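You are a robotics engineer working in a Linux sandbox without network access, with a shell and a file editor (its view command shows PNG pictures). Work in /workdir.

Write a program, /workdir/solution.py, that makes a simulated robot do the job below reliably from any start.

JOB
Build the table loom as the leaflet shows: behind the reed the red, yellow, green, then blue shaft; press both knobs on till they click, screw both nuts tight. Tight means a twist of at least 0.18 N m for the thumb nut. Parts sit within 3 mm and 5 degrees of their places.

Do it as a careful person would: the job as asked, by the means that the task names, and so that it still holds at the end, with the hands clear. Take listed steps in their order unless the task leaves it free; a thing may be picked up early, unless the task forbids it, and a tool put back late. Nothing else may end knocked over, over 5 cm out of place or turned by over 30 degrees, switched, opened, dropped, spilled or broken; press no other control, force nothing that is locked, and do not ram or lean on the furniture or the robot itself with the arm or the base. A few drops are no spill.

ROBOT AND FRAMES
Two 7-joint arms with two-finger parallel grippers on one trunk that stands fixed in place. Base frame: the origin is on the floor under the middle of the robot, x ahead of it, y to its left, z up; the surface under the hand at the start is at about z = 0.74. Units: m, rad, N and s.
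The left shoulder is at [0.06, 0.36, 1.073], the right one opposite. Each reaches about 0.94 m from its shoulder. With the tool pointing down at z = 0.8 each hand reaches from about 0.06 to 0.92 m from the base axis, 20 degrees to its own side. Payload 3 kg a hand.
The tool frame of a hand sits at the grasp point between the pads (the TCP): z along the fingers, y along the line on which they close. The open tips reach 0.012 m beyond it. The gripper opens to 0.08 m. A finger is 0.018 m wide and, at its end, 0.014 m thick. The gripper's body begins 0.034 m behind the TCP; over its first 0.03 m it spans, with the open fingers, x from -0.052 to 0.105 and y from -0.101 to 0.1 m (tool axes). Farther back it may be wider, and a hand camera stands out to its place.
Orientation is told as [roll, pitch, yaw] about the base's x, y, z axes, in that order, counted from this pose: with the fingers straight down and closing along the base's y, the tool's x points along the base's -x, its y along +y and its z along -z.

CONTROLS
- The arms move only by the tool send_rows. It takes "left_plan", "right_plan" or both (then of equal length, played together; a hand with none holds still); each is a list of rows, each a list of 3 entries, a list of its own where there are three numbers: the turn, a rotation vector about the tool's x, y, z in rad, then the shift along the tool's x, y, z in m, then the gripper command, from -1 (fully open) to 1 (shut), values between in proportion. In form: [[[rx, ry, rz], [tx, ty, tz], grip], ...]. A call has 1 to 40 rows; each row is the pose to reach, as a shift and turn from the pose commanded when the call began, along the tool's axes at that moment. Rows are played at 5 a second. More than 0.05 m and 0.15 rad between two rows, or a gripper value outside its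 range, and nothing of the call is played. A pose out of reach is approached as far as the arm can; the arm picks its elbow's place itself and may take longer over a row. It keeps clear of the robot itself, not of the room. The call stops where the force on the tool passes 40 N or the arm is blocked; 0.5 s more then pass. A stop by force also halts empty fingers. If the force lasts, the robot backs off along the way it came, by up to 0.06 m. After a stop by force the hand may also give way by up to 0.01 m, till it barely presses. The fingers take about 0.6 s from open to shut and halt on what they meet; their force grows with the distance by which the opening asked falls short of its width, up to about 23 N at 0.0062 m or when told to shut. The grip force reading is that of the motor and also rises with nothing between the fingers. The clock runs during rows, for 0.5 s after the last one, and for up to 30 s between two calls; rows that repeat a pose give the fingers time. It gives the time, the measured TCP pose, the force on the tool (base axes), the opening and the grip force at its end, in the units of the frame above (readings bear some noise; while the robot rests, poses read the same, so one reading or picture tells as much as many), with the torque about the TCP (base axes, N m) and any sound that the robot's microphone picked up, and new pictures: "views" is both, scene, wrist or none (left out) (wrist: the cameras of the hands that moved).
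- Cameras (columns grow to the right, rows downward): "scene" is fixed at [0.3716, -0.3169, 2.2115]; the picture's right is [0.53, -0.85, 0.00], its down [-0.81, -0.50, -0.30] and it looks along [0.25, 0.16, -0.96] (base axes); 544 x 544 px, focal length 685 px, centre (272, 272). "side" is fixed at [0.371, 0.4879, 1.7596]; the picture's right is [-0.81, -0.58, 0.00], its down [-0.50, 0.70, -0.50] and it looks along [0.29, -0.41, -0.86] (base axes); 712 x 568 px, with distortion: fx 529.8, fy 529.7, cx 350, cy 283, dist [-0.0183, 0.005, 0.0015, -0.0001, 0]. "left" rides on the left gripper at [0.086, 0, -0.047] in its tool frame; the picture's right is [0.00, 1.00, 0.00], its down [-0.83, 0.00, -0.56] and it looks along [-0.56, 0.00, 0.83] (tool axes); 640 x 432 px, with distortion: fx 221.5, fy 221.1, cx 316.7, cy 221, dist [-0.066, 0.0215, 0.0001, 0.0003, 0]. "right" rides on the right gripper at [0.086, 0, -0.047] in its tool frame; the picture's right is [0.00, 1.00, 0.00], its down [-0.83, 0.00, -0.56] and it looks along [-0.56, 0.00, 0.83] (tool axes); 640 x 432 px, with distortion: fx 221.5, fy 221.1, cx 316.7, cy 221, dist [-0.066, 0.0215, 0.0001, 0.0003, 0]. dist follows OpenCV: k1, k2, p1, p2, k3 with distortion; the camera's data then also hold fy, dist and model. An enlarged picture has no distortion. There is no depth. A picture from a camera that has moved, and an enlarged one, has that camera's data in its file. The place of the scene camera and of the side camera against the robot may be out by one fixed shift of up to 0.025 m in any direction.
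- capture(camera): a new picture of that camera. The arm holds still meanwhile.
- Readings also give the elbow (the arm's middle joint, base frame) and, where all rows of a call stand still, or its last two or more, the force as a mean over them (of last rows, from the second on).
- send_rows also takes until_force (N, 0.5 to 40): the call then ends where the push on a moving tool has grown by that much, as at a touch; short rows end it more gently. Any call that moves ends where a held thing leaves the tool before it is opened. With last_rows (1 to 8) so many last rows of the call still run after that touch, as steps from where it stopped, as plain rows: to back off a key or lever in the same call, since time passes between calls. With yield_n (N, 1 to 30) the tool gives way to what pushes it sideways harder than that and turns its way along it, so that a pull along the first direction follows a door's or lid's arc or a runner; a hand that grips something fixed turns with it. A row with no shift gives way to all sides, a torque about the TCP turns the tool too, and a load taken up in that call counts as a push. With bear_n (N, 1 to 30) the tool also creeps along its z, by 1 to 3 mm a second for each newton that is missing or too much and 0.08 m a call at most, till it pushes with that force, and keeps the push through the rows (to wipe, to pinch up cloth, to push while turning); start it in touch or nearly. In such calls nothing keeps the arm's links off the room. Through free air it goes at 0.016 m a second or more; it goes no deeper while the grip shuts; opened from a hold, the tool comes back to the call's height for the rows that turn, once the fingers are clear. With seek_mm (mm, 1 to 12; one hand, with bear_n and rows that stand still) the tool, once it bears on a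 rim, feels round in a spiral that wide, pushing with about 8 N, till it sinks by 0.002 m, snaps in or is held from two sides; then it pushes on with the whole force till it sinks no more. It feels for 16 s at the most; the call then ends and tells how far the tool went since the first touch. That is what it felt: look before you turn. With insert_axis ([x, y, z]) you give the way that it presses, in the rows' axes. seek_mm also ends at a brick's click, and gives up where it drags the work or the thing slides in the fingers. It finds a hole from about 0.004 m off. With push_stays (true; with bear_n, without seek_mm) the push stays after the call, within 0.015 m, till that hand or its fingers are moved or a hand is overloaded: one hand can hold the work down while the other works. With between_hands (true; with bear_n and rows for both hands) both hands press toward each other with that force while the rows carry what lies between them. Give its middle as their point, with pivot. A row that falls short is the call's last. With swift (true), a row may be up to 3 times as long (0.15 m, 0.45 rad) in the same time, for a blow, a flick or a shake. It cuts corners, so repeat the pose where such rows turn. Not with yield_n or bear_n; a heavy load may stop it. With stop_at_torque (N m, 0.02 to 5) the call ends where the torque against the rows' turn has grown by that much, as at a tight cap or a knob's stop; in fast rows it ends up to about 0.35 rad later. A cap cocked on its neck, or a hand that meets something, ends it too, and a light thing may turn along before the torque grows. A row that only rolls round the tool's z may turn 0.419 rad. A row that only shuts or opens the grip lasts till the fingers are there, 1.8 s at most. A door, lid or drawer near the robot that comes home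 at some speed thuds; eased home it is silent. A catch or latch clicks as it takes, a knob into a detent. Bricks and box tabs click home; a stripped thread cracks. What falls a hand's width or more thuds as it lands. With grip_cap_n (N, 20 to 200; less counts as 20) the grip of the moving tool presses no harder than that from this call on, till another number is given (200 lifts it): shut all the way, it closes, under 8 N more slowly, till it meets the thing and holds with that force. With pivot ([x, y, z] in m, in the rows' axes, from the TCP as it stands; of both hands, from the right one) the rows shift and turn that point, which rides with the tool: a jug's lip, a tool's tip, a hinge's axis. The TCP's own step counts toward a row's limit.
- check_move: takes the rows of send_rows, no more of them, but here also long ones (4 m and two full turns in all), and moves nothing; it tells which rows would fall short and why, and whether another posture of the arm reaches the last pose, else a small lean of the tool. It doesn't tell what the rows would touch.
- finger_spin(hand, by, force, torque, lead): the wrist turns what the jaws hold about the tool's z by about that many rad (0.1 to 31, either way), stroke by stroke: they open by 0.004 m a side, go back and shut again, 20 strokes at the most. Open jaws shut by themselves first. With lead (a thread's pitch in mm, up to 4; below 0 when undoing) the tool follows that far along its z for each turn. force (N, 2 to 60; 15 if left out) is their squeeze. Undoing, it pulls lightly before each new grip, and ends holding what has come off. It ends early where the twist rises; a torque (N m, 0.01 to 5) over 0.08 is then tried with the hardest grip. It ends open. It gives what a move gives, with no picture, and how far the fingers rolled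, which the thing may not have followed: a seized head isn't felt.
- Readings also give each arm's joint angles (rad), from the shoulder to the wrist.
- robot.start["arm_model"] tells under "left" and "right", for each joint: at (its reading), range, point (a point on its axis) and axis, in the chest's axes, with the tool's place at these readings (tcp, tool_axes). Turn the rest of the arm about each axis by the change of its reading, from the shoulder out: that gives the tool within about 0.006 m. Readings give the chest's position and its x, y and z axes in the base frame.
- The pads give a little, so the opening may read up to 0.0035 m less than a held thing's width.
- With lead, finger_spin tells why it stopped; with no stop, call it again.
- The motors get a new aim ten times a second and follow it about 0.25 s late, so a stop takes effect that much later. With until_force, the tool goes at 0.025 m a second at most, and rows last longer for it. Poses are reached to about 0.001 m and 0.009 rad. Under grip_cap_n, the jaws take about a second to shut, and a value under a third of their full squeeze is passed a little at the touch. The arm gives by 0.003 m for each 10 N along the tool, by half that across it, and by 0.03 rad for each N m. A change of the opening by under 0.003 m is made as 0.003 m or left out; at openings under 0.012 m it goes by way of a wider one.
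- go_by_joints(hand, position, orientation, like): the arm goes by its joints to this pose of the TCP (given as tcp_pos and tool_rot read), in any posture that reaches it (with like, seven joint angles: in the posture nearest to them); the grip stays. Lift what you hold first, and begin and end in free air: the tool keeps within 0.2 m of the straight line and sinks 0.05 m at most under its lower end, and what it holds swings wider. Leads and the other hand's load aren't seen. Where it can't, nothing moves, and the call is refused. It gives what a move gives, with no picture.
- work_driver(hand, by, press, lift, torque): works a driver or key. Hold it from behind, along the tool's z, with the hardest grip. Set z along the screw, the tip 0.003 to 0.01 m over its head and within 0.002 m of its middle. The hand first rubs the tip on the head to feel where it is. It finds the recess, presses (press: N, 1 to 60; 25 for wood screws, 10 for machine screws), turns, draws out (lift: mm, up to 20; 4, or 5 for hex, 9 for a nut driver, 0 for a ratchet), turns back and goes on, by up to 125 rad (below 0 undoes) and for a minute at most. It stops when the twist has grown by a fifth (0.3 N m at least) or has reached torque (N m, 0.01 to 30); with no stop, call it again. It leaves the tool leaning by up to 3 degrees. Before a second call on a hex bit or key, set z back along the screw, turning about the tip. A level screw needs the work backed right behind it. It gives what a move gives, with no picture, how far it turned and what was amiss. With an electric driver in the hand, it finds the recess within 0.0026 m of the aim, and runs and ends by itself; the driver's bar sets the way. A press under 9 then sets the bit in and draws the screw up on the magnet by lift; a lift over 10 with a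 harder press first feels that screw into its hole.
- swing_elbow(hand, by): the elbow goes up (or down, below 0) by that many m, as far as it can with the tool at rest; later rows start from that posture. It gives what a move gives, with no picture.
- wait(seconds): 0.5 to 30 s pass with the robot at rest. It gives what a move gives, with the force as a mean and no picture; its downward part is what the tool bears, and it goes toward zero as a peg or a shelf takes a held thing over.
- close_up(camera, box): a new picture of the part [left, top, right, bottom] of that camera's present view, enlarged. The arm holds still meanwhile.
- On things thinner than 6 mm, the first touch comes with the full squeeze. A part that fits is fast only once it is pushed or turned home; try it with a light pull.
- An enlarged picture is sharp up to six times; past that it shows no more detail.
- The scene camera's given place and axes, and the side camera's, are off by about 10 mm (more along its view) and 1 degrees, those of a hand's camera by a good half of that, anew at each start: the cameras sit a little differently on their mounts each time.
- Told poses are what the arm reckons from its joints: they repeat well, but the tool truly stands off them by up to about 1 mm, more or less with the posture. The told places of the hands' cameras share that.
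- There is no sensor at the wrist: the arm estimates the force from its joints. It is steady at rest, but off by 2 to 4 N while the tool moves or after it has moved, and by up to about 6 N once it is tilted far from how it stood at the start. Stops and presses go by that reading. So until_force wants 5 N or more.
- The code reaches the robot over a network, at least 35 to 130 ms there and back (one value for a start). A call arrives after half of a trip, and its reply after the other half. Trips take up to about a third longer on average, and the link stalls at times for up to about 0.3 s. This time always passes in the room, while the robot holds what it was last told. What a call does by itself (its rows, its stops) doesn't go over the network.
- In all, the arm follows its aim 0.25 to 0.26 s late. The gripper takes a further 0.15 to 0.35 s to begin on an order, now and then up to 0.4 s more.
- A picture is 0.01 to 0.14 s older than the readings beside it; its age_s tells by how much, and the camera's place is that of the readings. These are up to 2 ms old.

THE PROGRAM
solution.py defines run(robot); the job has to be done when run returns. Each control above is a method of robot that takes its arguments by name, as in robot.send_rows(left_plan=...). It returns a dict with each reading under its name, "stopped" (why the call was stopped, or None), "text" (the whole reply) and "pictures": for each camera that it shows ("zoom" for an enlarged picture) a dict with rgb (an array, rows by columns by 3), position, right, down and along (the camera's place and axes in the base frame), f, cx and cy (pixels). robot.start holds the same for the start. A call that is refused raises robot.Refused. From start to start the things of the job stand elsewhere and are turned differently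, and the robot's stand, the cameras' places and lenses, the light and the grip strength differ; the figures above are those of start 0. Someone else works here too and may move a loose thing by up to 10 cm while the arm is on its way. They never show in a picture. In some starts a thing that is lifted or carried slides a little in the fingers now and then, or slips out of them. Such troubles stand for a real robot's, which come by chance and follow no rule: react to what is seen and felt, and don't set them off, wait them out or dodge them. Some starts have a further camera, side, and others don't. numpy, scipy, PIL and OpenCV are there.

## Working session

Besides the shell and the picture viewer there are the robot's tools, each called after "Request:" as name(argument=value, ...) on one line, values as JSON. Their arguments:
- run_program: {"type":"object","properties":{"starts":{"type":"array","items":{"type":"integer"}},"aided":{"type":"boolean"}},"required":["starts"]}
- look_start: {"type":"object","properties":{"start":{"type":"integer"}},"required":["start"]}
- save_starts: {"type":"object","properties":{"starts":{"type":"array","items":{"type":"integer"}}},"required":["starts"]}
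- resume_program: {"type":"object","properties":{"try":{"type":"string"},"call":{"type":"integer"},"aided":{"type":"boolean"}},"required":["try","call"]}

Start 0 reads:
t: 0.0
left_tcp_pos: [0.6444, 0.2494, 0.9893]
left_tool_rot: [0.0, 0.0, 0.0]
left_ft_force: [0.0, 0.0, 0.0]
left_wrist_torque: [0.0, 0.0, 0.0]
left_gripper_width: 0.08
left_finger_force: 0.1
left_joint angles: [0.117, 0.225, 0.073, 1.995, -0.021, 0.922, 0.201]
left_elbow: [0.209, 0.336, 1.3631]
right_tcp_pos: [0.5834, -0.2516, 1.0156]
right_tool_rot: [0.0, 0.0, 0.0]
right_ft_force: [0.0, 0.0, 0.0]
right_wrist_torque: [0.0, 0.0, 0.0]
right_gripper_width: 0.08
right_finger_force: 0.1
right_joint angles: [0.122, 0.024, 0.082, 2.19, -0.002, 0.927, 0.204]
right_elbow: [0.1479, -0.3419, 1.387]
chest position: [0.0001, 0.0001, 1.0732]
chest axes: [[1.0, 0.0, 0.0], [0.0, 1.0, 0.0], [0.0, 0.0, 1.0]]
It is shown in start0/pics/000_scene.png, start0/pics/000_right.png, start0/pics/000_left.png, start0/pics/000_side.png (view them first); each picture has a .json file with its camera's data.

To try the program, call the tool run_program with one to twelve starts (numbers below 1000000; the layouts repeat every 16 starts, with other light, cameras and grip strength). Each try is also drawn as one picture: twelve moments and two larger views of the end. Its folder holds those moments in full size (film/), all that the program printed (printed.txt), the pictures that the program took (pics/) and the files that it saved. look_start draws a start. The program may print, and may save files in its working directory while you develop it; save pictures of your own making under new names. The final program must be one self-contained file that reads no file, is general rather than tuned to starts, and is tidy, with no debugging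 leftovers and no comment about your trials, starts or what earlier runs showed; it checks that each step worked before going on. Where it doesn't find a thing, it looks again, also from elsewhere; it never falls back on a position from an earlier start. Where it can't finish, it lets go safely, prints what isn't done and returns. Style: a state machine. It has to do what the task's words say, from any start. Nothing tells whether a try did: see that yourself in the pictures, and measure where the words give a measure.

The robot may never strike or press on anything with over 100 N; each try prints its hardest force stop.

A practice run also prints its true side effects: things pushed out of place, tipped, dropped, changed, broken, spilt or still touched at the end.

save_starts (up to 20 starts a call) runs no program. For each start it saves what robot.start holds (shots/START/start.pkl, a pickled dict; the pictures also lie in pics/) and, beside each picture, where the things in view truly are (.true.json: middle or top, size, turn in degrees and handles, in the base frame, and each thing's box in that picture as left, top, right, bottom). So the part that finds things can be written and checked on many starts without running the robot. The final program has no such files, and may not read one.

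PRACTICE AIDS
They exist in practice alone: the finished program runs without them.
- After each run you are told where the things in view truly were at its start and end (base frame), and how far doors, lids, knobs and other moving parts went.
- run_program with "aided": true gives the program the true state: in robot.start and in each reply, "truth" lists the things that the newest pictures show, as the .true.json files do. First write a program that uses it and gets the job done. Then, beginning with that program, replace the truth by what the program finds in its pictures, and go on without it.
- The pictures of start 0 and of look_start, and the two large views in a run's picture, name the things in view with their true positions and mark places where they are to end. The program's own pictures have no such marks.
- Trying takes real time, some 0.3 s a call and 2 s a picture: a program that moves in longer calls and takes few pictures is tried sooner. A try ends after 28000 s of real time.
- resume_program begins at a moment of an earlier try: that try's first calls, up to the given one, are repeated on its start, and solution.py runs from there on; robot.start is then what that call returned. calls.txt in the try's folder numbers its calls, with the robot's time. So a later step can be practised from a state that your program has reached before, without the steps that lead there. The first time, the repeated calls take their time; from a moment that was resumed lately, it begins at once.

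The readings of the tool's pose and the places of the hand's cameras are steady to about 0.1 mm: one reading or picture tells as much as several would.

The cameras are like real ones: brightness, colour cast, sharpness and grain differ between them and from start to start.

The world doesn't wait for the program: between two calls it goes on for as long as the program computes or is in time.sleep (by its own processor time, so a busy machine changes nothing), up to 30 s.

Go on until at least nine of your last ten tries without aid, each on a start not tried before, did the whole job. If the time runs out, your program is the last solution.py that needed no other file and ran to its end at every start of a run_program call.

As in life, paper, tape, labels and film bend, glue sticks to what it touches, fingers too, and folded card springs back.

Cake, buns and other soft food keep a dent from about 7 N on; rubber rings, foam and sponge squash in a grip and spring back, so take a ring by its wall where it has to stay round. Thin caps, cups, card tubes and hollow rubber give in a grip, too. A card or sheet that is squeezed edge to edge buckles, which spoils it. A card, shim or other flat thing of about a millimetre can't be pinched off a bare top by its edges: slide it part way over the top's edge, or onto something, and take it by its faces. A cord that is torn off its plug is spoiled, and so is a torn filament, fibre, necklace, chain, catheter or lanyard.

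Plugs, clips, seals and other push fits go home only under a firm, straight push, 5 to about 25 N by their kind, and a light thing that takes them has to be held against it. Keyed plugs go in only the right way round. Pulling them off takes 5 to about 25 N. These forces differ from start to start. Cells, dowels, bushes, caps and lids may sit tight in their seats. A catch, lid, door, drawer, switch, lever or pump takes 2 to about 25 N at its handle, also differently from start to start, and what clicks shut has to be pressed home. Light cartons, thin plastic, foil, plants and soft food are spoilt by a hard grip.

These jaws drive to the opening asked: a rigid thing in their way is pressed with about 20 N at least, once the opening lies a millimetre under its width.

```bash
cd /workdir; ls -laR . | head -50; cat start0/pics/*.json; nproc; free -g; python3 -c "import sys; print(sys.version)"; pip list 2>/dev/null
```

```text
.:
total 16
drwxr-xr-x  4 agent agent 4096 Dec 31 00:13 .
drwxr-xr-x 22 root  root  4096 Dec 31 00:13 ..
drwxr-xr-x  2 agent agent 4096 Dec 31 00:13 pics
drwxr-xr-x  3 agent agent 4096 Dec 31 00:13 start0

./pics:
total 8
drwxr-xr-x 2 agent agent 4096 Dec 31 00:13 .
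drwxr-xr-x 4 agent agent 4096 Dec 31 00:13 ..

./start0:
total 12
drwxr-xr-x 3 agent agent 4096 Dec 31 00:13 .
drwxr-xr-x 4 agent agent 4096 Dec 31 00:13 ..
drwxr-xr-x 2 agent agent 4096 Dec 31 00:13 pics

./start0/pics:
total 1916
drwxr-xr-x 2 agent agent   4096 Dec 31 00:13 .
drwxr-xr-x 3 agent agent   4096 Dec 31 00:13 ..
-rw-r--r-- 1 agent agent    270 Jan  1  1970 000_left.json
-rw-r--r-- 1 agent agent 359416 Jan  1  1970 000_left.png
-rw-r--r-- 1 agent agent    273 Jan  1  1970 000_right.json
-rw-r--r-- 1 agent agent 397610 Jan  1  1970 000_right.png
-rw-r--r-- 1 agent agent    199 Jan  1  1970 000_scene.json
-rw-r--r-- 1 agent agent 489653 Jan  1  1970 000_scene.png
-rw-r--r-- 1 agent agent    274 Jan  1  1970 000_side.json
-rw-r--r-- 1 agent agent 683217 Jan  1  1970 000_side.png
{"position": [0.5588, 0.2492, 1.0358], "right": [-0.0007, 1.0, -0.0], "down": [0.8272, 0.0006, 0.5619], "along": [0.5619, 0.0004, -0.8272], "f": 221.5, "cx": 316.7, "cy": 221.0, "fy": 221.1, "dist": [-0.066, 0.0215, 0.0001, 0.0003, 0], "model": "radial", "age_s": 0.042}{"position": [0.4975, -0.2518, 1.0628], "right": [-0.0009, 1.0, 0.0007], "down": [0.8274, 0.0004, 0.5617], "along": [0.5617, 0.0011, -0.8274], "f": 221.5, "cx": 316.7, "cy": 221.0, "fy": 221.1, "dist": [-0.066, 0.0215, 0.0001, 0.0003, 0], "model": "radial", "age_s": 0.029}{"position": [0.3716, -0.3169, 2.2115], "right": [0.5258, -0.8506, 0.0], "down": [-0.8124, -0.5022, -0.2964], "along": [0.2521, 0.1558, -0.9551], "f": 684.6, "cx": 272.0, "cy": 272.0, "age_s": 0.079}{"position": [0.371, 0.4879, 1.7596], "right": [-0.815, -0.5795, 0.0], "down": [-0.5006, 0.704, -0.5037], "along": [0.2919, -0.4105, -0.8639], "f": 529.8, "cx": 350.0, "cy": 283.0, "fy": 529.7, "dist": [-0.0183, 0.005, 0.0015, -0.0001, 0], "model": "radial", "age_s":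 0.079}2
               total        used        free      shared  buff/cache   available
Mem:               3           0           3           0           0           3
Swap:              0           0           0
3.13.15 (main, Aug  5 2026, 12:25:43) [GCC 15.3.0]
```

View /workdir/start0/pics/000_scene.png

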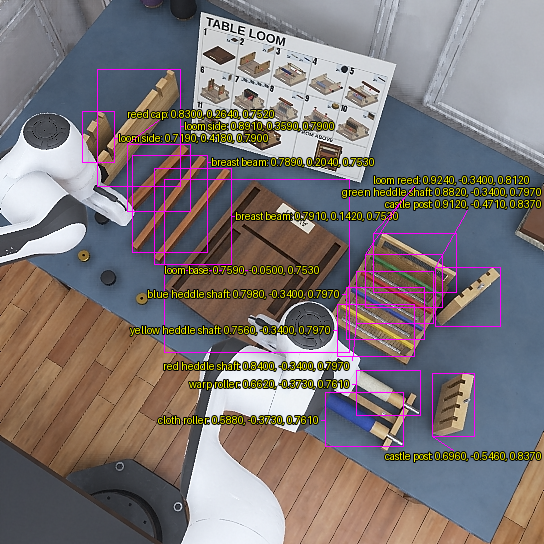

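View /workdir/start0/pics/000_right.png

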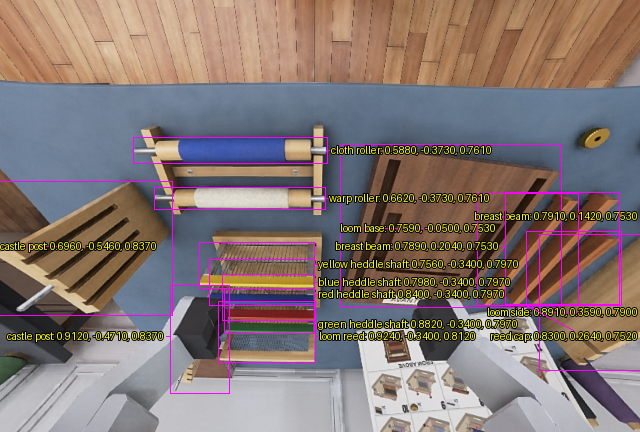

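View /workdir/start0/pics/000_left.png

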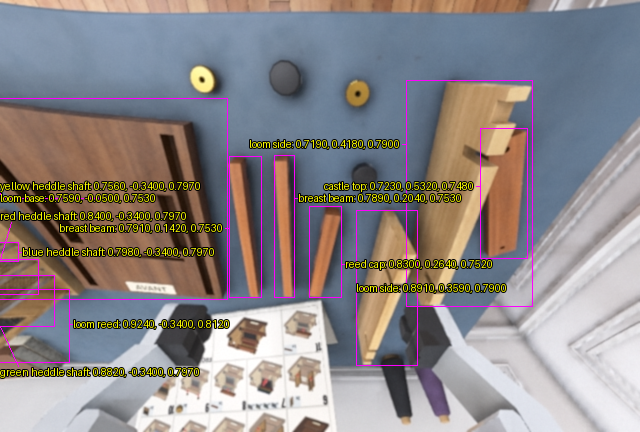

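View /workdir/start0/pics/000_side.png

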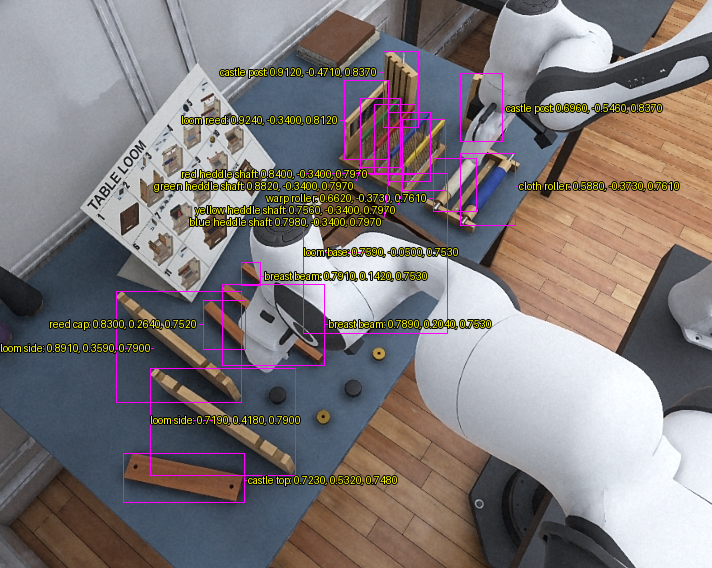

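Request:
save_starts(starts=[0,1,2,3,4,5,6,7,8,9,10,11,12,13,14,15])

```text
shots/0: start.pkl, pics/000_scene.true.json, pics/000_right.true.json, pics/000_left.true.json, pics/000_side.true.json
shots/1: start.pkl, pics/000_scene.true.json, pics/000_right.true.json, pics/000_left.true.json, pics/000_side.true.json
shots/2: start.pkl, pics/000_scene.true.json, pics/000_right.true.json, pics/000_left.true.json, pics/000_side.true.json
shots/3: start.pkl, pics/000_scene.true.json, pics/000_right.true.json, pics/000_left.true.json, pics/000_side.true.json
shots/4: start.pkl, pics/000_scene.true.json, pics/000_right.true.json, pics/000_left.true.json, pics/000_side.true.json
shots/5: start.pkl, pics/000_scene.true.json, pics/000_right.true.json, pics/000_left.true.json, pics/000_side.true.json
shots/6: start.pkl, pics/000_scene.true.json, pics/000_right.true.json, pics/000_left.true.json, pics/000_side.true.json
shots/7: start.pkl, pics/000_scene.true.json, pics/000_right.true.json, pics/000_left.true.json, pics/000_side.true.json
shots/8: start.pkl, pics/000_scene.true.json, pics/000_right.true.json, pics/000_left.true.json, pics/000_side.true.json
shots/9: start.pkl, pics/000_scene.true.json, pics/000_right.true.json, pics/000_left.true.json, pics/000_side.true.json
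shots/10: start.pkl, pics/000_scene.true.json, pics/000_right.true.json, pics/000_left.true.json, pics/000_side.true.json
shots/11: start.pkl, pics/000_scene.true.json, pics/000_right.true.json, pics/000_left.true.json, pics/000_side.true.json
shots/12: start.pkl, pics/000_scene.true.json, pics/000_right.true.json, pics/000_left.true.json, pics/000_side.true.json
shots/13: start.pkl, pics/000_scene.true.json, pics/000_right.true.json, pics/000_left.true.json, pics/000_side.true.json
shots/14: start.pkl, pics/000_scene.true.json, pics/000_right.true.json, pics/000_left.true.json, pics/000_side.true.json
shots/15: start.pkl, pics/000_scene.true.json, pics/000_right.true.json, pics/000_left.true.json, pics/000_side.true.json
```

```bash
cd /workdir; ls -R shots | head -40; python3 -c "
import numpy, scipy, cv2, PIL; print(numpy.__version__, scipy.__version__, cv2.__version__, PIL.__version__)"; python3 -c "import matplotlib; print(matplotlib.__version__)"; which gcc g++
```

```text
shots:
0
1
10
11
12
13
14
15
2
3
4
5
6
7
8
9

shots/0:
pics
start.pkl

shots/0/pics:
000_left.json
000_left.png
000_left.true.json
000_right.json
000_right.png
000_right.true.json
000_scene.json
000_scene.png
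000_scene.true.json
000_side.json
000_side.png
000_side.true.json

shots/1:
pics
start.pkl

2.3.5 1.16.1 4.12.0 12.3.0Traceback (most recent call last):
  File "<string>", line 1, in <module>
    import matplotlib; print(matplotlib.__version__)
    ^^^^^^^^^^^^^^^^^
ModuleNotFoundError: No module named 'matplotlib'
which: no gcc in (/usr/local/sbin:/usr/local/bin:/usr/sbin:/usr/bin:/sbin:/bin)
which: no g++ in (/usr/local/sbin:/usr/local/bin:/usr/sbin:/usr/bin:/sbin:/bin)
```

```bash
cd /workdir; for c in scene left right side; do echo $c; cat shots/0/pics/000_$c.true.json; echo; done; python3 -c "
import pickle
d=pickle.load(open('shots/0/start.pkl','rb'))
for k,v in d.items():
    if k=='pictures':
        for c,p in v.items(): print(c,{a:(b if a!='rgb' else b.shape) for a,b in p.items()})
    else: print(k,repr(v))
"
```

```text
scene
{"time_s": 0.0, "things": [{"name": "loom base", "centre": [0.759, -0.05, 0.753], "size": [0.27, 0.324, 0.026], "yaw": 84.0, "tilt": 0, "foot_top_z": [0.74, 0.766], "box": [164, 179, 349, 352]}, {"name": "loom side", "centre": [0.719, 0.418, 0.79], "size": [0.016, 0.3, 0.1], "yaw": -86.0, "tilt": 0, "foot_top_z": [0.74, 0.84], "box": [82, 111, 114, 162]}, {"name": "breast beam", "centre": [0.791, 0.142, 0.753], "size": [0.268, 0.016, 0.026], "yaw": -4.0, "tilt": 0, "foot_top_z": [0.74, 0.766], "box": [154, 168, 231, 264]}, {"name": "castle post", "centre": [0.912, -0.471, 0.837], "size": [0.022, 0.106, 0.194], "yaw": -110.0, "tilt": 0, "foot_top_z": [0.74, 0.934], "box": [435, 267, 500, 326]}, {"name": "loom side", "centre": [0.891, 0.359, 0.79], "size": [0.016, 0.3, 0.1], "yaw": -92.0, "tilt": 0, "foot_top_z": [0.74, 0.84], "box": [97, 69, 180, 186]}, {"name": "breast beam", "centre": [0.789, 0.204, 0.753], "size": [0.268, 0.016, 0.026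], "yaw": -2.0, "tilt": 0, "foot_top_z": [0.74, 0.766], "box": [132, 155, 207, 252]}, {"name": "castle post", "centre": [0.696, -0.546, 0.837], "size": [0.022, 0.106, 0.194], "yaw": -75.0, "tilt": 0, "foot_top_z": [0.74, 0.934], "box": [432, 373, 474, 436]}, {"name": "cloth roller", "centre": [0.588, -0.373, 0.761], "size": [0.031, 0.031, 0.264], "yaw": 0.0, "tilt": 90, "foot_top_z": [0.743, 0.779], "box": [325, 392, 403, 446]}, {"name": "warp roller", "centre": [0.662, -0.373, 0.761], "size": [0.031, 0.031, 0.264], "yaw": 180.0, "tilt": 90, "foot_top_z": [0.743, 0.779], "box": [356, 370, 420, 415]}, {"name": "red heddle shaft", "centre": [0.84, -0.34, 0.797], "size": [0.166, 0.006, 0.105], "yaw": -90.0, "tilt": 0, "foot_top_z": [0.745, 0.85], "box": [356, 271, 433, 323]}, {"name": "yellow heddle shaft", "centre": [0.756, -0.34, 0.797], "size": [0.166, 0.006, 0.105], "yaw": -90.0, "tilt": 0, "foot_top_z": [0.745, 0.85], "box": [337, 304, 414, 356]}, {"name": "green heddle shaft", "centre": [0.882, -0.34, 0.797], "size": [0.166, 0.006, 0.105], "yaw": -90.0, "tilt": 0, "foot_top_z": [0.745, 0.85], "box": [365, 254, 442, 307]}, {"name": "blue heddle shaft", "centre": [0.798, -0.34, 0.797], "size": [0.166, 0.006, 0.105], "yaw": -90.0, "tilt": 0, "foot_top_z": [0.745, 0.85], "box": [346, 287, 424, 339]}, {"name": "loom reed", "centre": [0.924, -0.34, 0.812], "size": [0.17, 0.008, 0.135], "yaw": -90.0, "tilt": 0, "foot_top_z": [0.745, 0.88], "box": [373, 233, 456, 292]}, {"name": "reed cap", "centre": [0.83, 0.264, 0.752], "size": [0.19, 0.022, 0.024], "yaw": -8.0, "tilt": 0, "foot_top_z": [0.74, 0.764], "box": [127, 144, 190, 211]}, {"name": "castle top", "centre": [0.723, 0.532, 0.748], "size": [0.212, 0.044, 0.016], "yaw": -155.0, "tilt": 0, "foot_top_z": [0.74, 0.756]}]}
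left
{"time_s": 0.0, "things": [{"name": "loom base", "centre": [0.759, -0.05, 0.753], "size": [0.27, 0.324, 0.026], "yaw": 84.0, "tilt": 0, "foot_top_z": [0.74, 0.766], "box": [-20, 98, 227, 299]}, {"name": "loom side", "centre": [0.719, 0.418, 0.79], "size": [0.016, 0.3, 0.1], "yaw": -86.0, "tilt": 0, "foot_top_z": [0.74, 0.84], "box": [406, 80, 532, 306]}, {"name": "breast beam", "centre": [0.791, 0.142, 0.753], "size": [0.268, 0.016, 0.026], "yaw": -4.0, "tilt": 0, "foot_top_z": [0.74, 0.766], "box": [229, 156, 261, 297]}, {"name": "castle post", "centre": [0.912, -0.471, 0.837], "size": [0.022, 0.106, 0.194], "yaw": -110.0, "tilt": 0, "foot_top_z": [0.74, 0.934]}, {"name": "loom side", "centre": [0.891, 0.359, 0.79], "size": [0.016, 0.3, 0.1], "yaw": -92.0, "tilt": 0, "foot_top_z": [0.74, 0.84], "box": [356, 210, 417, 365]}, {"name": "breast beam", "centre": [0.789, 0.204, 0.753], "size": [0.268, 0.016, 0.026], "yaw": -2.0, "tilt": 0, "foot_top_z": [0.74, 0.766], "box": [274, 155, 294, 297]}, {"name": "castle post", "centre": [0.696, -0.546, 0.837], "size": [0.022, 0.106, 0.194], "yaw": -75.0, "tilt": 0, "foot_top_z": [0.74, 0.934]}, {"name": "cloth roller", "centre": [0.588, -0.373, 0.761], "size": [0.031, 0.031, 0.264], "yaw": 0.0, "tilt": 90, "foot_top_z": [0.743, 0.779]}, {"name": "warp roller", "centre": [0.662, -0.373, 0.761], "size": [0.031, 0.031, 0.264], "yaw": 180.0, "tilt": 90, "foot_top_z": [0.743, 0.779]}, {"name": "red heddle shaft", "centre": [0.84, -0.34, 0.797], "size": [0.166, 0.006, 0.105], "yaw": -90.0, "tilt": 0, "foot_top_z": [0.745, 0.85], "box": [-16, 259, 38, 294]}, {"name": "yellow heddle shaft", "centre": [0.756, -0.34, 0.797], "size": [0.166, 0.006, 0.105], "yaw": -90.0, "tilt": 0, "foot_top_z": [0.745, 0.85], "box": [-15, 222, -6, 228]},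 {"name": "green heddle shaft", "centre": [0.882, -0.34, 0.797], "size": [0.166, 0.006, 0.105], "yaw": -90.0, "tilt": 0, "foot_top_z": [0.745, 0.85], "box": [-18, 275, 54, 326]}, {"name": "blue heddle shaft", "centre": [0.798, -0.34, 0.797], "size": [0.166, 0.006, 0.105], "yaw": -90.0, "tilt": 0, "foot_top_z": [0.745, 0.85], "box": [-15, 242, 18, 261]}, {"name": "loom reed", "centre": [0.924, -0.34, 0.812], "size": [0.17, 0.008, 0.135], "yaw": -90.0, "tilt": 0, "foot_top_z": [0.745, 0.88], "box": [-21, 289, 69, 362]}, {"name": "reed cap", "centre": [0.83, 0.264, 0.752], "size": [0.19, 0.022, 0.024], "yaw": -8.0, "tilt": 0, "foot_top_z": [0.74, 0.764], "box": [309, 206, 341, 297]}, {"name": "castle top", "centre": [0.723, 0.532, 0.748], "size": [0.212, 0.044, 0.016], "yaw": -155.0, "tilt": 0, "foot_top_z": [0.74, 0.756], "box": [480, 128, 527, 258]}]}
right
{"time_s": 0.0, "things": [{"name": "loom base", "centre": [0.759, -0.05, 0.753], "size": [0.27, 0.324, 0.026], "yaw": 84.0, "tilt": 0, "foot_top_z": [0.74, 0.766], "box": [340, 144, 561, 307]}, {"name": "loom side", "centre": [0.719, 0.418, 0.79], "size": [0.016, 0.3, 0.1], "yaw": -86.0, "tilt": 0, "foot_top_z": [0.74, 0.84]}, {"name": "breast beam", "centre": [0.791, 0.142, 0.753], "size": [0.268, 0.016, 0.026], "yaw": -4.0, "tilt": 0, "foot_top_z": [0.74, 0.766], "box": [477, 193, 578, 305]}, {"name": "castle post", "centre": [0.912, -0.471, 0.837], "size": [0.022, 0.106, 0.194], "yaw": -110.0, "tilt": 0, "foot_top_z": [0.74, 0.934], "box": [170, 285, 229, 393]}, {"name": "loom side", "centre": [0.891, 0.359, 0.79], "size": [0.016, 0.3, 0.1], "yaw": -92.0, "tilt": 0, "foot_top_z": [0.74, 0.84], "box": [539, 234, 657, 370]}, {"name": "breast beam", "centre": [0.789, 0.204, 0.753], "size": [0.268, 0.016, 0.026], "yaw":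 -2.0, "tilt": 0, "foot_top_z": [0.74, 0.766], "box": [505, 192, 619, 304]}, {"name": "castle post", "centre": [0.696, -0.546, 0.837], "size": [0.022, 0.106, 0.194], "yaw": -75.0, "tilt": 0, "foot_top_z": [0.74, 0.934], "box": [-8, 181, 172, 315]}, {"name": "cloth roller", "centre": [0.588, -0.373, 0.761], "size": [0.031, 0.031, 0.264], "yaw": 0.0, "tilt": 90, "foot_top_z": [0.743, 0.779], "box": [133, 137, 327, 163]}, {"name": "warp roller", "centre": [0.662, -0.373, 0.761], "size": [0.031, 0.031, 0.264], "yaw": 180.0, "tilt": 90, "foot_top_z": [0.743, 0.779], "box": [154, 187, 325, 209]}, {"name": "red heddle shaft", "centre": [0.84, -0.34, 0.797], "size": [0.166, 0.006, 0.105], "yaw": -90.0, "tilt": 0, "foot_top_z": [0.745, 0.85], "box": [222, 274, 314, 320]}, {"name": "yellow heddle shaft", "centre": [0.756, -0.34, 0.797], "size": [0.166, 0.006, 0.105], "yaw": -90.0, "tilt": 0, "foot_top_z": [0.745, 0.85], "box": [199, 242, 314, 288]}, {"name": "green heddle shaft", "centre": [0.882, -0.34, 0.797], "size": [0.166, 0.006, 0.105], "yaw": -90.0, "tilt": 0, "foot_top_z": [0.745, 0.85], "box": [224, 288, 314, 333]}, {"name": "blue heddle shaft", "centre": [0.798, -0.34, 0.797], "size": [0.166, 0.006, 0.105], "yaw": -90.0, "tilt": 0, "foot_top_z": [0.745, 0.85], "box": [209, 259, 314, 305]}, {"name": "loom reed", "centre": [0.924, -0.34, 0.812], "size": [0.17, 0.008, 0.135], "yaw": -90.0, "tilt": 0, "foot_top_z": [0.745, 0.88], "box": [218, 301, 315, 362]}, {"name": "reed cap", "centre": [0.83, 0.264, 0.752], "size": [0.19, 0.022, 0.024], "yaw": -8.0, "tilt": 0, "foot_top_z": [0.74, 0.764], "box": [526, 231, 621, 305]}, {"name": "castle top", "centre": [0.723, 0.532, 0.748], "size": [0.212, 0.044, 0.016], "yaw": -155.0, "tilt": 0, "foot_top_z": [0.74, 0.756]}]}
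side
{"time_s": 0.0, "things": [{"name": "loom base", "centre": [0.759, -0.05, 0.753], "size": [0.27, 0.324, 0.026], "yaw": 84.0, "tilt": 0, "foot_top_z": [0.74, 0.766], "box": [303, 173, 447, 333]}, {"name": "loom side", "centre": [0.719, 0.418, 0.79], "size": [0.016, 0.3, 0.1], "yaw": -86.0, "tilt": 0, "foot_top_z": [0.74, 0.84], "box": [150, 368, 295, 475]}, {"name": "breast beam", "centre": [0.791, 0.142, 0.753], "size": [0.268, 0.016, 0.026], "yaw": -4.0, "tilt": 0, "foot_top_z": [0.74, 0.766], "box": [241, 262, 260, 285]}, {"name": "castle post", "centre": [0.912, -0.471, 0.837], "size": [0.022, 0.106, 0.194], "yaw": -110.0, "tilt": 0, "foot_top_z": [0.74, 0.934], "box": [383, 51, 418, 127]}, {"name": "loom side", "centre": [0.891, 0.359, 0.79], "size": [0.016, 0.3, 0.1], "yaw": -92.0, "tilt": 0, "foot_top_z": [0.74, 0.84], "box": [116, 291, 241, 402]}, {"name": "breast beam", "centre": [0.789, 0.204, 0.753], "size": [0.268, 0.016, 0.026], "yaw": -2.0, "tilt": 0, "foot_top_z": [0.74, 0.766], "box": [222, 284, 324, 365]}, {"name": "castle post", "centre": [0.696, -0.546, 0.837], "size": [0.022, 0.106, 0.194], "yaw": -75.0, "tilt": 0, "foot_top_z": [0.74, 0.934], "box": [460, 73, 502, 141]}, {"name": "cloth roller", "centre": [0.588, -0.373, 0.761], "size": [0.031, 0.031, 0.264], "yaw": 0.0, "tilt": 90, "foot_top_z": [0.743, 0.779], "box": [460, 153, 515, 225]}, {"name": "warp roller", "centre": [0.662, -0.373, 0.761], "size": [0.031, 0.031, 0.264], "yaw": 180.0, "tilt": 90, "foot_top_z": [0.743, 0.779], "box": [433, 158, 476, 211]}, {"name": "red heddle shaft", "centre": [0.84, -0.34, 0.797], "size": [0.166, 0.006, 0.105], "yaw": -90.0, "tilt": 0, "foot_top_z": [0.745, 0.85], "box": [374, 104, 415, 174]}, {"name": "yellow heddle shaft", "centre": [0.756, -0.34, 0.797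], "size": [0.166, 0.006, 0.105], "yaw": -90.0, "tilt": 0, "foot_top_z": [0.745, 0.85], "box": [402, 119, 445, 190]}, {"name": "green heddle shaft", "centre": [0.882, -0.34, 0.797], "size": [0.166, 0.006, 0.105], "yaw": -90.0, "tilt": 0, "foot_top_z": [0.745, 0.85], "box": [360, 98, 400, 167]}, {"name": "blue heddle shaft", "centre": [0.798, -0.34, 0.797], "size": [0.166, 0.006, 0.105], "yaw": -90.0, "tilt": 0, "foot_top_z": [0.745, 0.85], "box": [388, 112, 430, 181]}, {"name": "loom reed", "centre": [0.924, -0.34, 0.812], "size": [0.17, 0.008, 0.135], "yaw": -90.0, "tilt": 0, "foot_top_z": [0.745, 0.88], "box": [344, 80, 388, 159]}, {"name": "reed cap", "centre": [0.83, 0.264, 0.752], "size": [0.19, 0.022, 0.024], "yaw": -8.0, "tilt": 0, "foot_top_z": [0.74, 0.764], "box": [203, 300, 245, 349]}, {"name": "castle top", "centre": [0.723, 0.532, 0.748], "size": [0.212, 0.044, 0.016], "yaw": -155.0, "tilt": 0, "foot_top_z": [0.74, 0.756], "box": [123, 453, 244, 502]}]}
stopped None
text 't: 0.0\nleft_tcp_pos: [0.6444, 0.2494, 0.9893]\nleft_tool_rot: [0.0, 0.0, 0.0]\nleft_ft_force: [0.0, 0.0, 0.0]\nleft_wrist_torque: [0.0, 0.0, 0.0]\nleft_gripper_width: 0.08\nleft_finger_force: 0.1\nleft_joint angles: [0.117, 0.225, 0.073, 1.995, -0.021, 0.922, 0.201]\nleft_elbow: [0.209, 0.336, 1.3631]\nright_tcp_pos: [0.5834, -0.2516, 1.0156]\nright_tool_rot: [0.0, 0.0, 0.0]\nright_ft_force: [0.0, 0.0, 0.0]\nright_wrist_torque: [0.0, 0.0, 0.0]\nright_gripper_width: 0.08\nright_finger_force: 0.1\nright_joint angles: [0.122, 0.024, 0.082, 2.19, -0.002, 0.927, 0.204]\nright_elbow: [0.1479, -0.3419, 1.387]\nchest position: [0.0001, 0.0001, 1.0732]\nchest axes: [[1.0, 0.0, 0.0], [0.0, 1.0, 0.0], [0.0, 0.0, 1.0]]'
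t 0.0
left_tcp_pos [0.6444, 0.2494, 0.9893]
left_tool_rot [0.0, 0.0, 0.0]
left_ft_force [0.0, 0.0, 0.0]
left_wrist_torque [0.0, 0.0, 0.0]
left_gripper_width 0.08
left_finger_force 0.1
left_joint angles [0.117, 0.225, 0.073, 1.995, -0.021, 0.922, 0.201]
left_elbow [0.209, 0.336, 1.3631]
right_tcp_pos [0.5834, -0.2516, 1.0156]
right_tool_rot [0.0, 0.0, 0.0]
right_ft_force [0.0, 0.0, 0.0]
right_wrist_torque [0.0, 0.0, 0.0]
right_gripper_width 0.08
right_finger_force 0.1
right_joint angles [0.122, 0.024, 0.082, 2.19, -0.002, 0.927, 0.204]
right_elbow [0.1479, -0.3419, 1.387]
chest position [0.0001, 0.0001, 1.0732]
chest axes [[1.0, 0.0, 0.0], [0.0, 1.0, 0.0], [0.0, 0.0, 1.0]]
scene {'position': array([ 0.3716, -0.3169,  2.2115]), 'right': array([ 0.5258, -0.8506,  0.    ]), 'down': array([-0.8124, -0.5022, -0.2964]), 'along': array([ 0.2521,  0.1558, -0.9551]), 'f': 684.6, 'cx': 272.0, 'cy': 272.0, 'age_s': 0.079, 'rgb': (544, 544, 3)}
right {'position': array([ 0.4975, -0.2518,  1.0628]), 'right': array([-9.e-04,  1.e+00,  7.e-04]), 'down': array([8.274e-01, 4.000e-04, 5.617e-01]), 'along': array([ 0.5617,  0.0011, -0.8274]), 'f': 221.5, 'cx': 316.7, 'cy': 221.0, 'fy': 221.1, 'dist': array([-0.066 ,  0.0215,  0.0001,  0.0003,  0.    ]), 'model': 'radial', 'age_s': 0.029, 'rgb': (432, 640, 3)}
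left {'position': array([0.5588, 0.2492, 1.0358]), 'right': array([-7.e-04,  1.e+00, -0.e+00]), 'down': array([8.272e-01, 6.000e-04, 5.619e-01]), 'along': array([ 5.619e-01,  4.000e-04, -8.272e-01]), 'f': 221.5, 'cx': 316.7, 'cy': 221.0, 'fy': 221.1, 'dist': array([-0.066 ,  0.0215,  0.0001,  0.0003,  0.    ]), 'model': 'radial', 'age_s': 0.042, 'rgb': (432, 640, 3)}
side {'position': array([0.371 , 0.4879, 1.7596]), 'right': array([-0.815 , -0.5795,  0.    ]), 'down': array([-0.5006,  0.704 , -0.5037]), 'along': array([ 0.2919, -0.4105, -0.8639]), 'f': 529.8, 'cx': 350.0, 'cy': 283.0, 'fy': 529.7, 'dist': array([-0.0183,  0.005 ,  0.0015, -0.0001,  0.    ]), 'model': 'radial', 'age_s': 0.079, 'rgb': (568, 712, 3)}
arm_model {'left': {'at': [0.11694, 0.22567, 0.07383, 1.99474, -0.02042, 0.92206, 0.20159], 'range': [[-2.86234, 2.86234], [-1.72788, 1.72788], [-2.86234, 2.86234], [0.10472, 3.03687], [-2.86234, 2.86234], [-0.57596, 3.12414], [-3.64774, 2.07694]], 'point': [[0.06, 0.36, 0.0], [0.06, 0.36, 0.0], [0.1302, 0.3518, 0.308], [0.2092, 0.3364, 0.2896], [0.5581, 0.2668, 0.1232], [0.5581, 0.2668, 0.1232], [0.6443, 0.2492, 0.0162]], 'axis': [[0.0, 0.0, -1.0], [0.1167, 0.9932, 0.0], [-0.2223, 0.0261, -0.9746], [0.1877, 0.9821, -0.0165], [-0.7807, 0.1594, 0.6043], [0.1999, 0.9798, -0.0002], [0.0001, 0.0002, 1.0]], 'slides': [False, False, False, False, False, False, False], 'tcp': [0.6443, 0.2492, -0.0838], 'tool_axes': [[-1.0, -0.0003, 0.0001], [-0.0003, 1.0, -0.0002], [-0.0001, -0.0002, -1.0]]}, 'right': {'at': [0.12235, 0.02356, 0.08203, 2.19091, -0.00209, 0.92729, 0.20508], 'range': [[-2.86234, 2.86234], [-1.72788, 1.72788], [-2.86234, 2.86234], [0.10472, 3.03687], [-2.86234, 2.86234], [-0.57596, 3.12414], [-3.64774, 2.07694]], 'point': [[0.06, -0.36, 0.0], [0.06, -0.36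, 0.0], [0.0674, -0.3591, 0.3159], [0.1482, -0.3423, 0.314], [0.4973, -0.2696, 0.1495], [0.4973, -0.2696, 0.1495], [0.5835, -0.2516, 0.0425]], 'axis': [[0.0, 0.0, 1.0], [-0.122, 0.9925, 0.0], [0.0235, 0.0029, 0.9997], [-0.203, 0.9792, 0.0019], [0.783, 0.1635, -0.6002], [-0.2042, 0.9789, 0.0002], [-0.0002, 0.0002, -1.0]], 'slides': [False, False, False, False, False, False, False], 'tcp': [0.5834, -0.2516, -0.0575], 'tool_axes': [[-1.0, -0.0006, 0.0002], [-0.0006, 1.0, 0.0002], [-0.0002, 0.0002, -1.0]]}}
```

```bash
cd /workdir; mkdir -p tools tmp; cat > tools/montage.py <<'E'
import sys
from PIL import Image, ImageDraw
def montage(files,out,cols,scale=1.0,labels=None):
    ims=[Image.open(f).convert('RGB') if isinstance(f,str) else Image.fromarray(f) for f in files]
    w=int(max(i.width for i in ims)*scale);h=int(max(i.height for i in ims)*scale)
    rows=(len(ims)+cols-1)//cols
    M=Image.new('RGB',(w*cols,h*rows))
    d=ImageDraw.Draw(M)
    for k,i in enumerate(ims):
        M.paste(i.resize((int(i.width*scale),int(i.height*scale)),Image.LANCZOS),((k%cols)*w,(k//cols)*h))
        lab=labels[k] if labels else (files[k][-28:] if isinstance(files[k],str) else str(k))
        d.text(((k%cols)*w+3,(k//cols)*h+3),str(lab),fill=(255,255,0),stroke_width=1,stroke_fill=(0,0,0))
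    M.save(out)
if __name__=='__main__':
    montage(sys.argv[4:],sys.argv[1],int(sys.argv[2]),float(sys.argv[3]))
E
python3 tools/montage.py tmp/m1.png 3 1.0 shots/{0,1,2,3,4,5}/pics/000_scene.png
python3 tools/montage.py tmp/m2.png 3 1.0 shots/{6,7,8,9,10,11}/pics/000_scene.png
python3 tools/montage.py tmp/m3.png 2 1.0 shots/{12,13,14,15}/pics/000_scene.png
python3 - <<'E'
import json,glob
for s in range(16):
    th={}
    d=json.load(open(f'shots/{s}/pics/000_scene.true.json'))
    print('start',s)
    for t in d['things']:
        print('   %-22s'%t['name'],t['centre'],t['size'],t['yaw'],t['tilt'], {k:v for k,v in t.items() if k not in('name','centre','size','yaw','tilt','foot_top_z','box')} or '')
    if s>=3: break
E
```

```text
start 0
   loom base              [0.759, -0.05, 0.753] [0.27, 0.324, 0.026] 84.0 0 
   loom side              [0.719, 0.418, 0.79] [0.016, 0.3, 0.1] -86.0 0 
   breast beam            [0.791, 0.142, 0.753] [0.268, 0.016, 0.026] -4.0 0 
   castle post            [0.912, -0.471, 0.837] [0.022, 0.106, 0.194] -110.0 0 
   loom side              [0.891, 0.359, 0.79] [0.016, 0.3, 0.1] -92.0 0 
   breast beam            [0.789, 0.204, 0.753] [0.268, 0.016, 0.026] -2.0 0 
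   castle post            [0.696, -0.546, 0.837] [0.022, 0.106, 0.194] -75.0 0 
   cloth roller           [0.588, -0.373, 0.761] [0.031, 0.031, 0.264] 0.0 90 
   warp roller            [0.662, -0.373, 0.761] [0.031, 0.031, 0.264] 180.0 90 
   red heddle shaft       [0.84, -0.34, 0.797] [0.166, 0.006, 0.105] -90.0 0 
   yellow heddle shaft    [0.756, -0.34, 0.797] [0.166, 0.006, 0.105] -90.0 0 
   green heddle shaft     [0.882, -0.34, 0.797] [0.166, 0.006, 0.105] -90.0 0 
   blue heddle shaft      [0.798, -0.34, 0.797] [0.166, 0.006, 0.105] -90.0 0 
   loom reed              [0.924, -0.34, 0.812] [0.17, 0.008, 0.135] -90.0 0 
   reed cap               [0.83, 0.264, 0.752] [0.19, 0.022, 0.024] -8.0 0 
   castle top             [0.723, 0.532, 0.748] [0.212, 0.044, 0.016] -155.0 0 
start 1
   loom base              [0.784, -0.063, 0.753] [0.27, 0.324, 0.026] -92.0 0 
   loom side              [0.788, 0.372, 0.79] [0.016, 0.3, 0.1] -92.0 0 
   breast beam            [0.839, 0.122, 0.753] [0.268, 0.016, 0.026] -175.0 0 
   castle post            [0.906, -0.457, 0.837] [0.022, 0.106, 0.194] -95.0 0 
   loom side              [0.737, 0.483, 0.79] [0.016, 0.3, 0.1] -85.0 0 
   breast beam            [0.759, 0.174, 0.753] [0.268, 0.016, 0.026] 4.0 0 
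   castle post            [0.867, -0.557, 0.837] [0.022, 0.106, 0.194] -68.0 0 
   cloth roller           [0.588, -0.373, 0.761] [0.031, 0.031, 0.264] 0.0 90 
   warp roller            [0.662, -0.373, 0.761] [0.031, 0.031, 0.264] 180.0 90 
   red heddle shaft       [0.84, -0.34, 0.797] [0.166, 0.006, 0.105] -90.0 0 
   yellow heddle shaft    [0.756, -0.34, 0.797] [0.166, 0.006, 0.105] -90.0 0 
   green heddle shaft     [0.882, -0.34, 0.797] [0.166, 0.006, 0.105] -90.0 0 
   blue heddle shaft      [0.798, -0.34, 0.797] [0.166, 0.006, 0.105] -90.0 0 
   loom reed              [0.924, -0.34, 0.812] [0.17, 0.008, 0.135] -90.0 0 
   reed cap               [0.813, 0.244, 0.752] [0.19, 0.022, 0.024] -2.0 0 
   castle top             [0.83, 0.307, 0.748] [0.212, 0.044, 0.016] -4.0 0 
start 2
   loom base              [0.785, -0.146, 0.753] [0.27, 0.324, 0.026] -89.0 0 
   loom side              [0.895, 0.306, 0.79] [0.016, 0.3, 0.1] -90.0 0 
   breast beam            [0.796, 0.034, 0.753] [0.268, 0.016, 0.026] 6.0 0 
   castle post            [0.869, -0.566, 0.837] [0.022, 0.106, 0.194] -78.0 0 
   loom side              [0.836, 0.362, 0.79] [0.016, 0.3, 0.1] -94.0 0 
   breast beam            [0.778, 0.105, 0.753] [0.268, 0.016, 0.026] 1.0 0 
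   castle post            [0.726, -0.643, 0.837] [0.022, 0.106, 0.194] -80.0 0 
   cloth roller           [0.588, -0.473, 0.761] [0.031, 0.031, 0.264] 0.0 90 
   warp roller            [0.662, -0.473, 0.761] [0.031, 0.031, 0.264] 180.0 90 
   red heddle shaft       [0.84, -0.44, 0.797] [0.166, 0.006, 0.105] -90.0 0 
   yellow heddle shaft    [0.756, -0.44, 0.797] [0.166, 0.006, 0.105] -90.0 0 
   green heddle shaft     [0.882, -0.44, 0.797] [0.166, 0.006, 0.105] -90.0 0 
   blue heddle shaft      [0.798, -0.44, 0.797] [0.166, 0.006, 0.105] -90.0 0 
   loom reed              [0.924, -0.44, 0.812] [0.17, 0.008, 0.135] -90.0 0 
   reed cap               [0.8, 0.15, 0.752] [0.19, 0.022, 0.024] 1.0 0 
   castle top             [0.796, 0.207, 0.748] [0.212, 0.044, 0.016] 3.0 0 
start 3
   loom base              [0.824, -0.114, 0.753] [0.27, 0.324, 0.026] -82.0 0 
   loom side              [0.727, 0.331, 0.79] [0.016, 0.3, 0.1] -94.0 0 
   breast beam            [0.753, 0.081, 0.753] [0.268, 0.016, 0.026] -3.0 0 
   castle post            [0.776, -0.531, 0.837] [0.022, 0.106, 0.194] -60.0 0 
   loom side              [0.784, 0.452, 0.79] [0.016, 0.3, 0.1] -107.0 0 
   breast beam            [0.777, 0.139, 0.753] [0.268, 0.016, 0.026] -1.0 0 
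   castle post            [0.934, -0.543, 0.837] [0.022, 0.106, 0.194] -116.0 0 
   cloth roller           [0.588, -0.423, 0.761] [0.031, 0.031, 0.264] 0.0 90 
   warp roller            [0.662, -0.423, 0.761] [0.031, 0.031, 0.264] 180.0 90 
   red heddle shaft       [0.84, -0.39, 0.797] [0.166, 0.006, 0.105] -90.0 0 
   yellow heddle shaft    [0.756, -0.39, 0.797] [0.166, 0.006, 0.105] -90.0 0 
   green heddle shaft     [0.882, -0.39, 0.797] [0.166, 0.006, 0.105] -90.0 0 
   blue heddle shaft      [0.798, -0.39, 0.797] [0.166, 0.006, 0.105] -90.0 0 
   loom reed              [0.924, -0.39, 0.812] [0.17, 0.008, 0.135] -90.0 0 
   reed cap               [0.801, 0.185, 0.752] [0.19, 0.022, 0.024] 3.0 0 
   castle top             [0.801, 0.255, 0.748] [0.212, 0.044, 0.016] -3.0 0 
```

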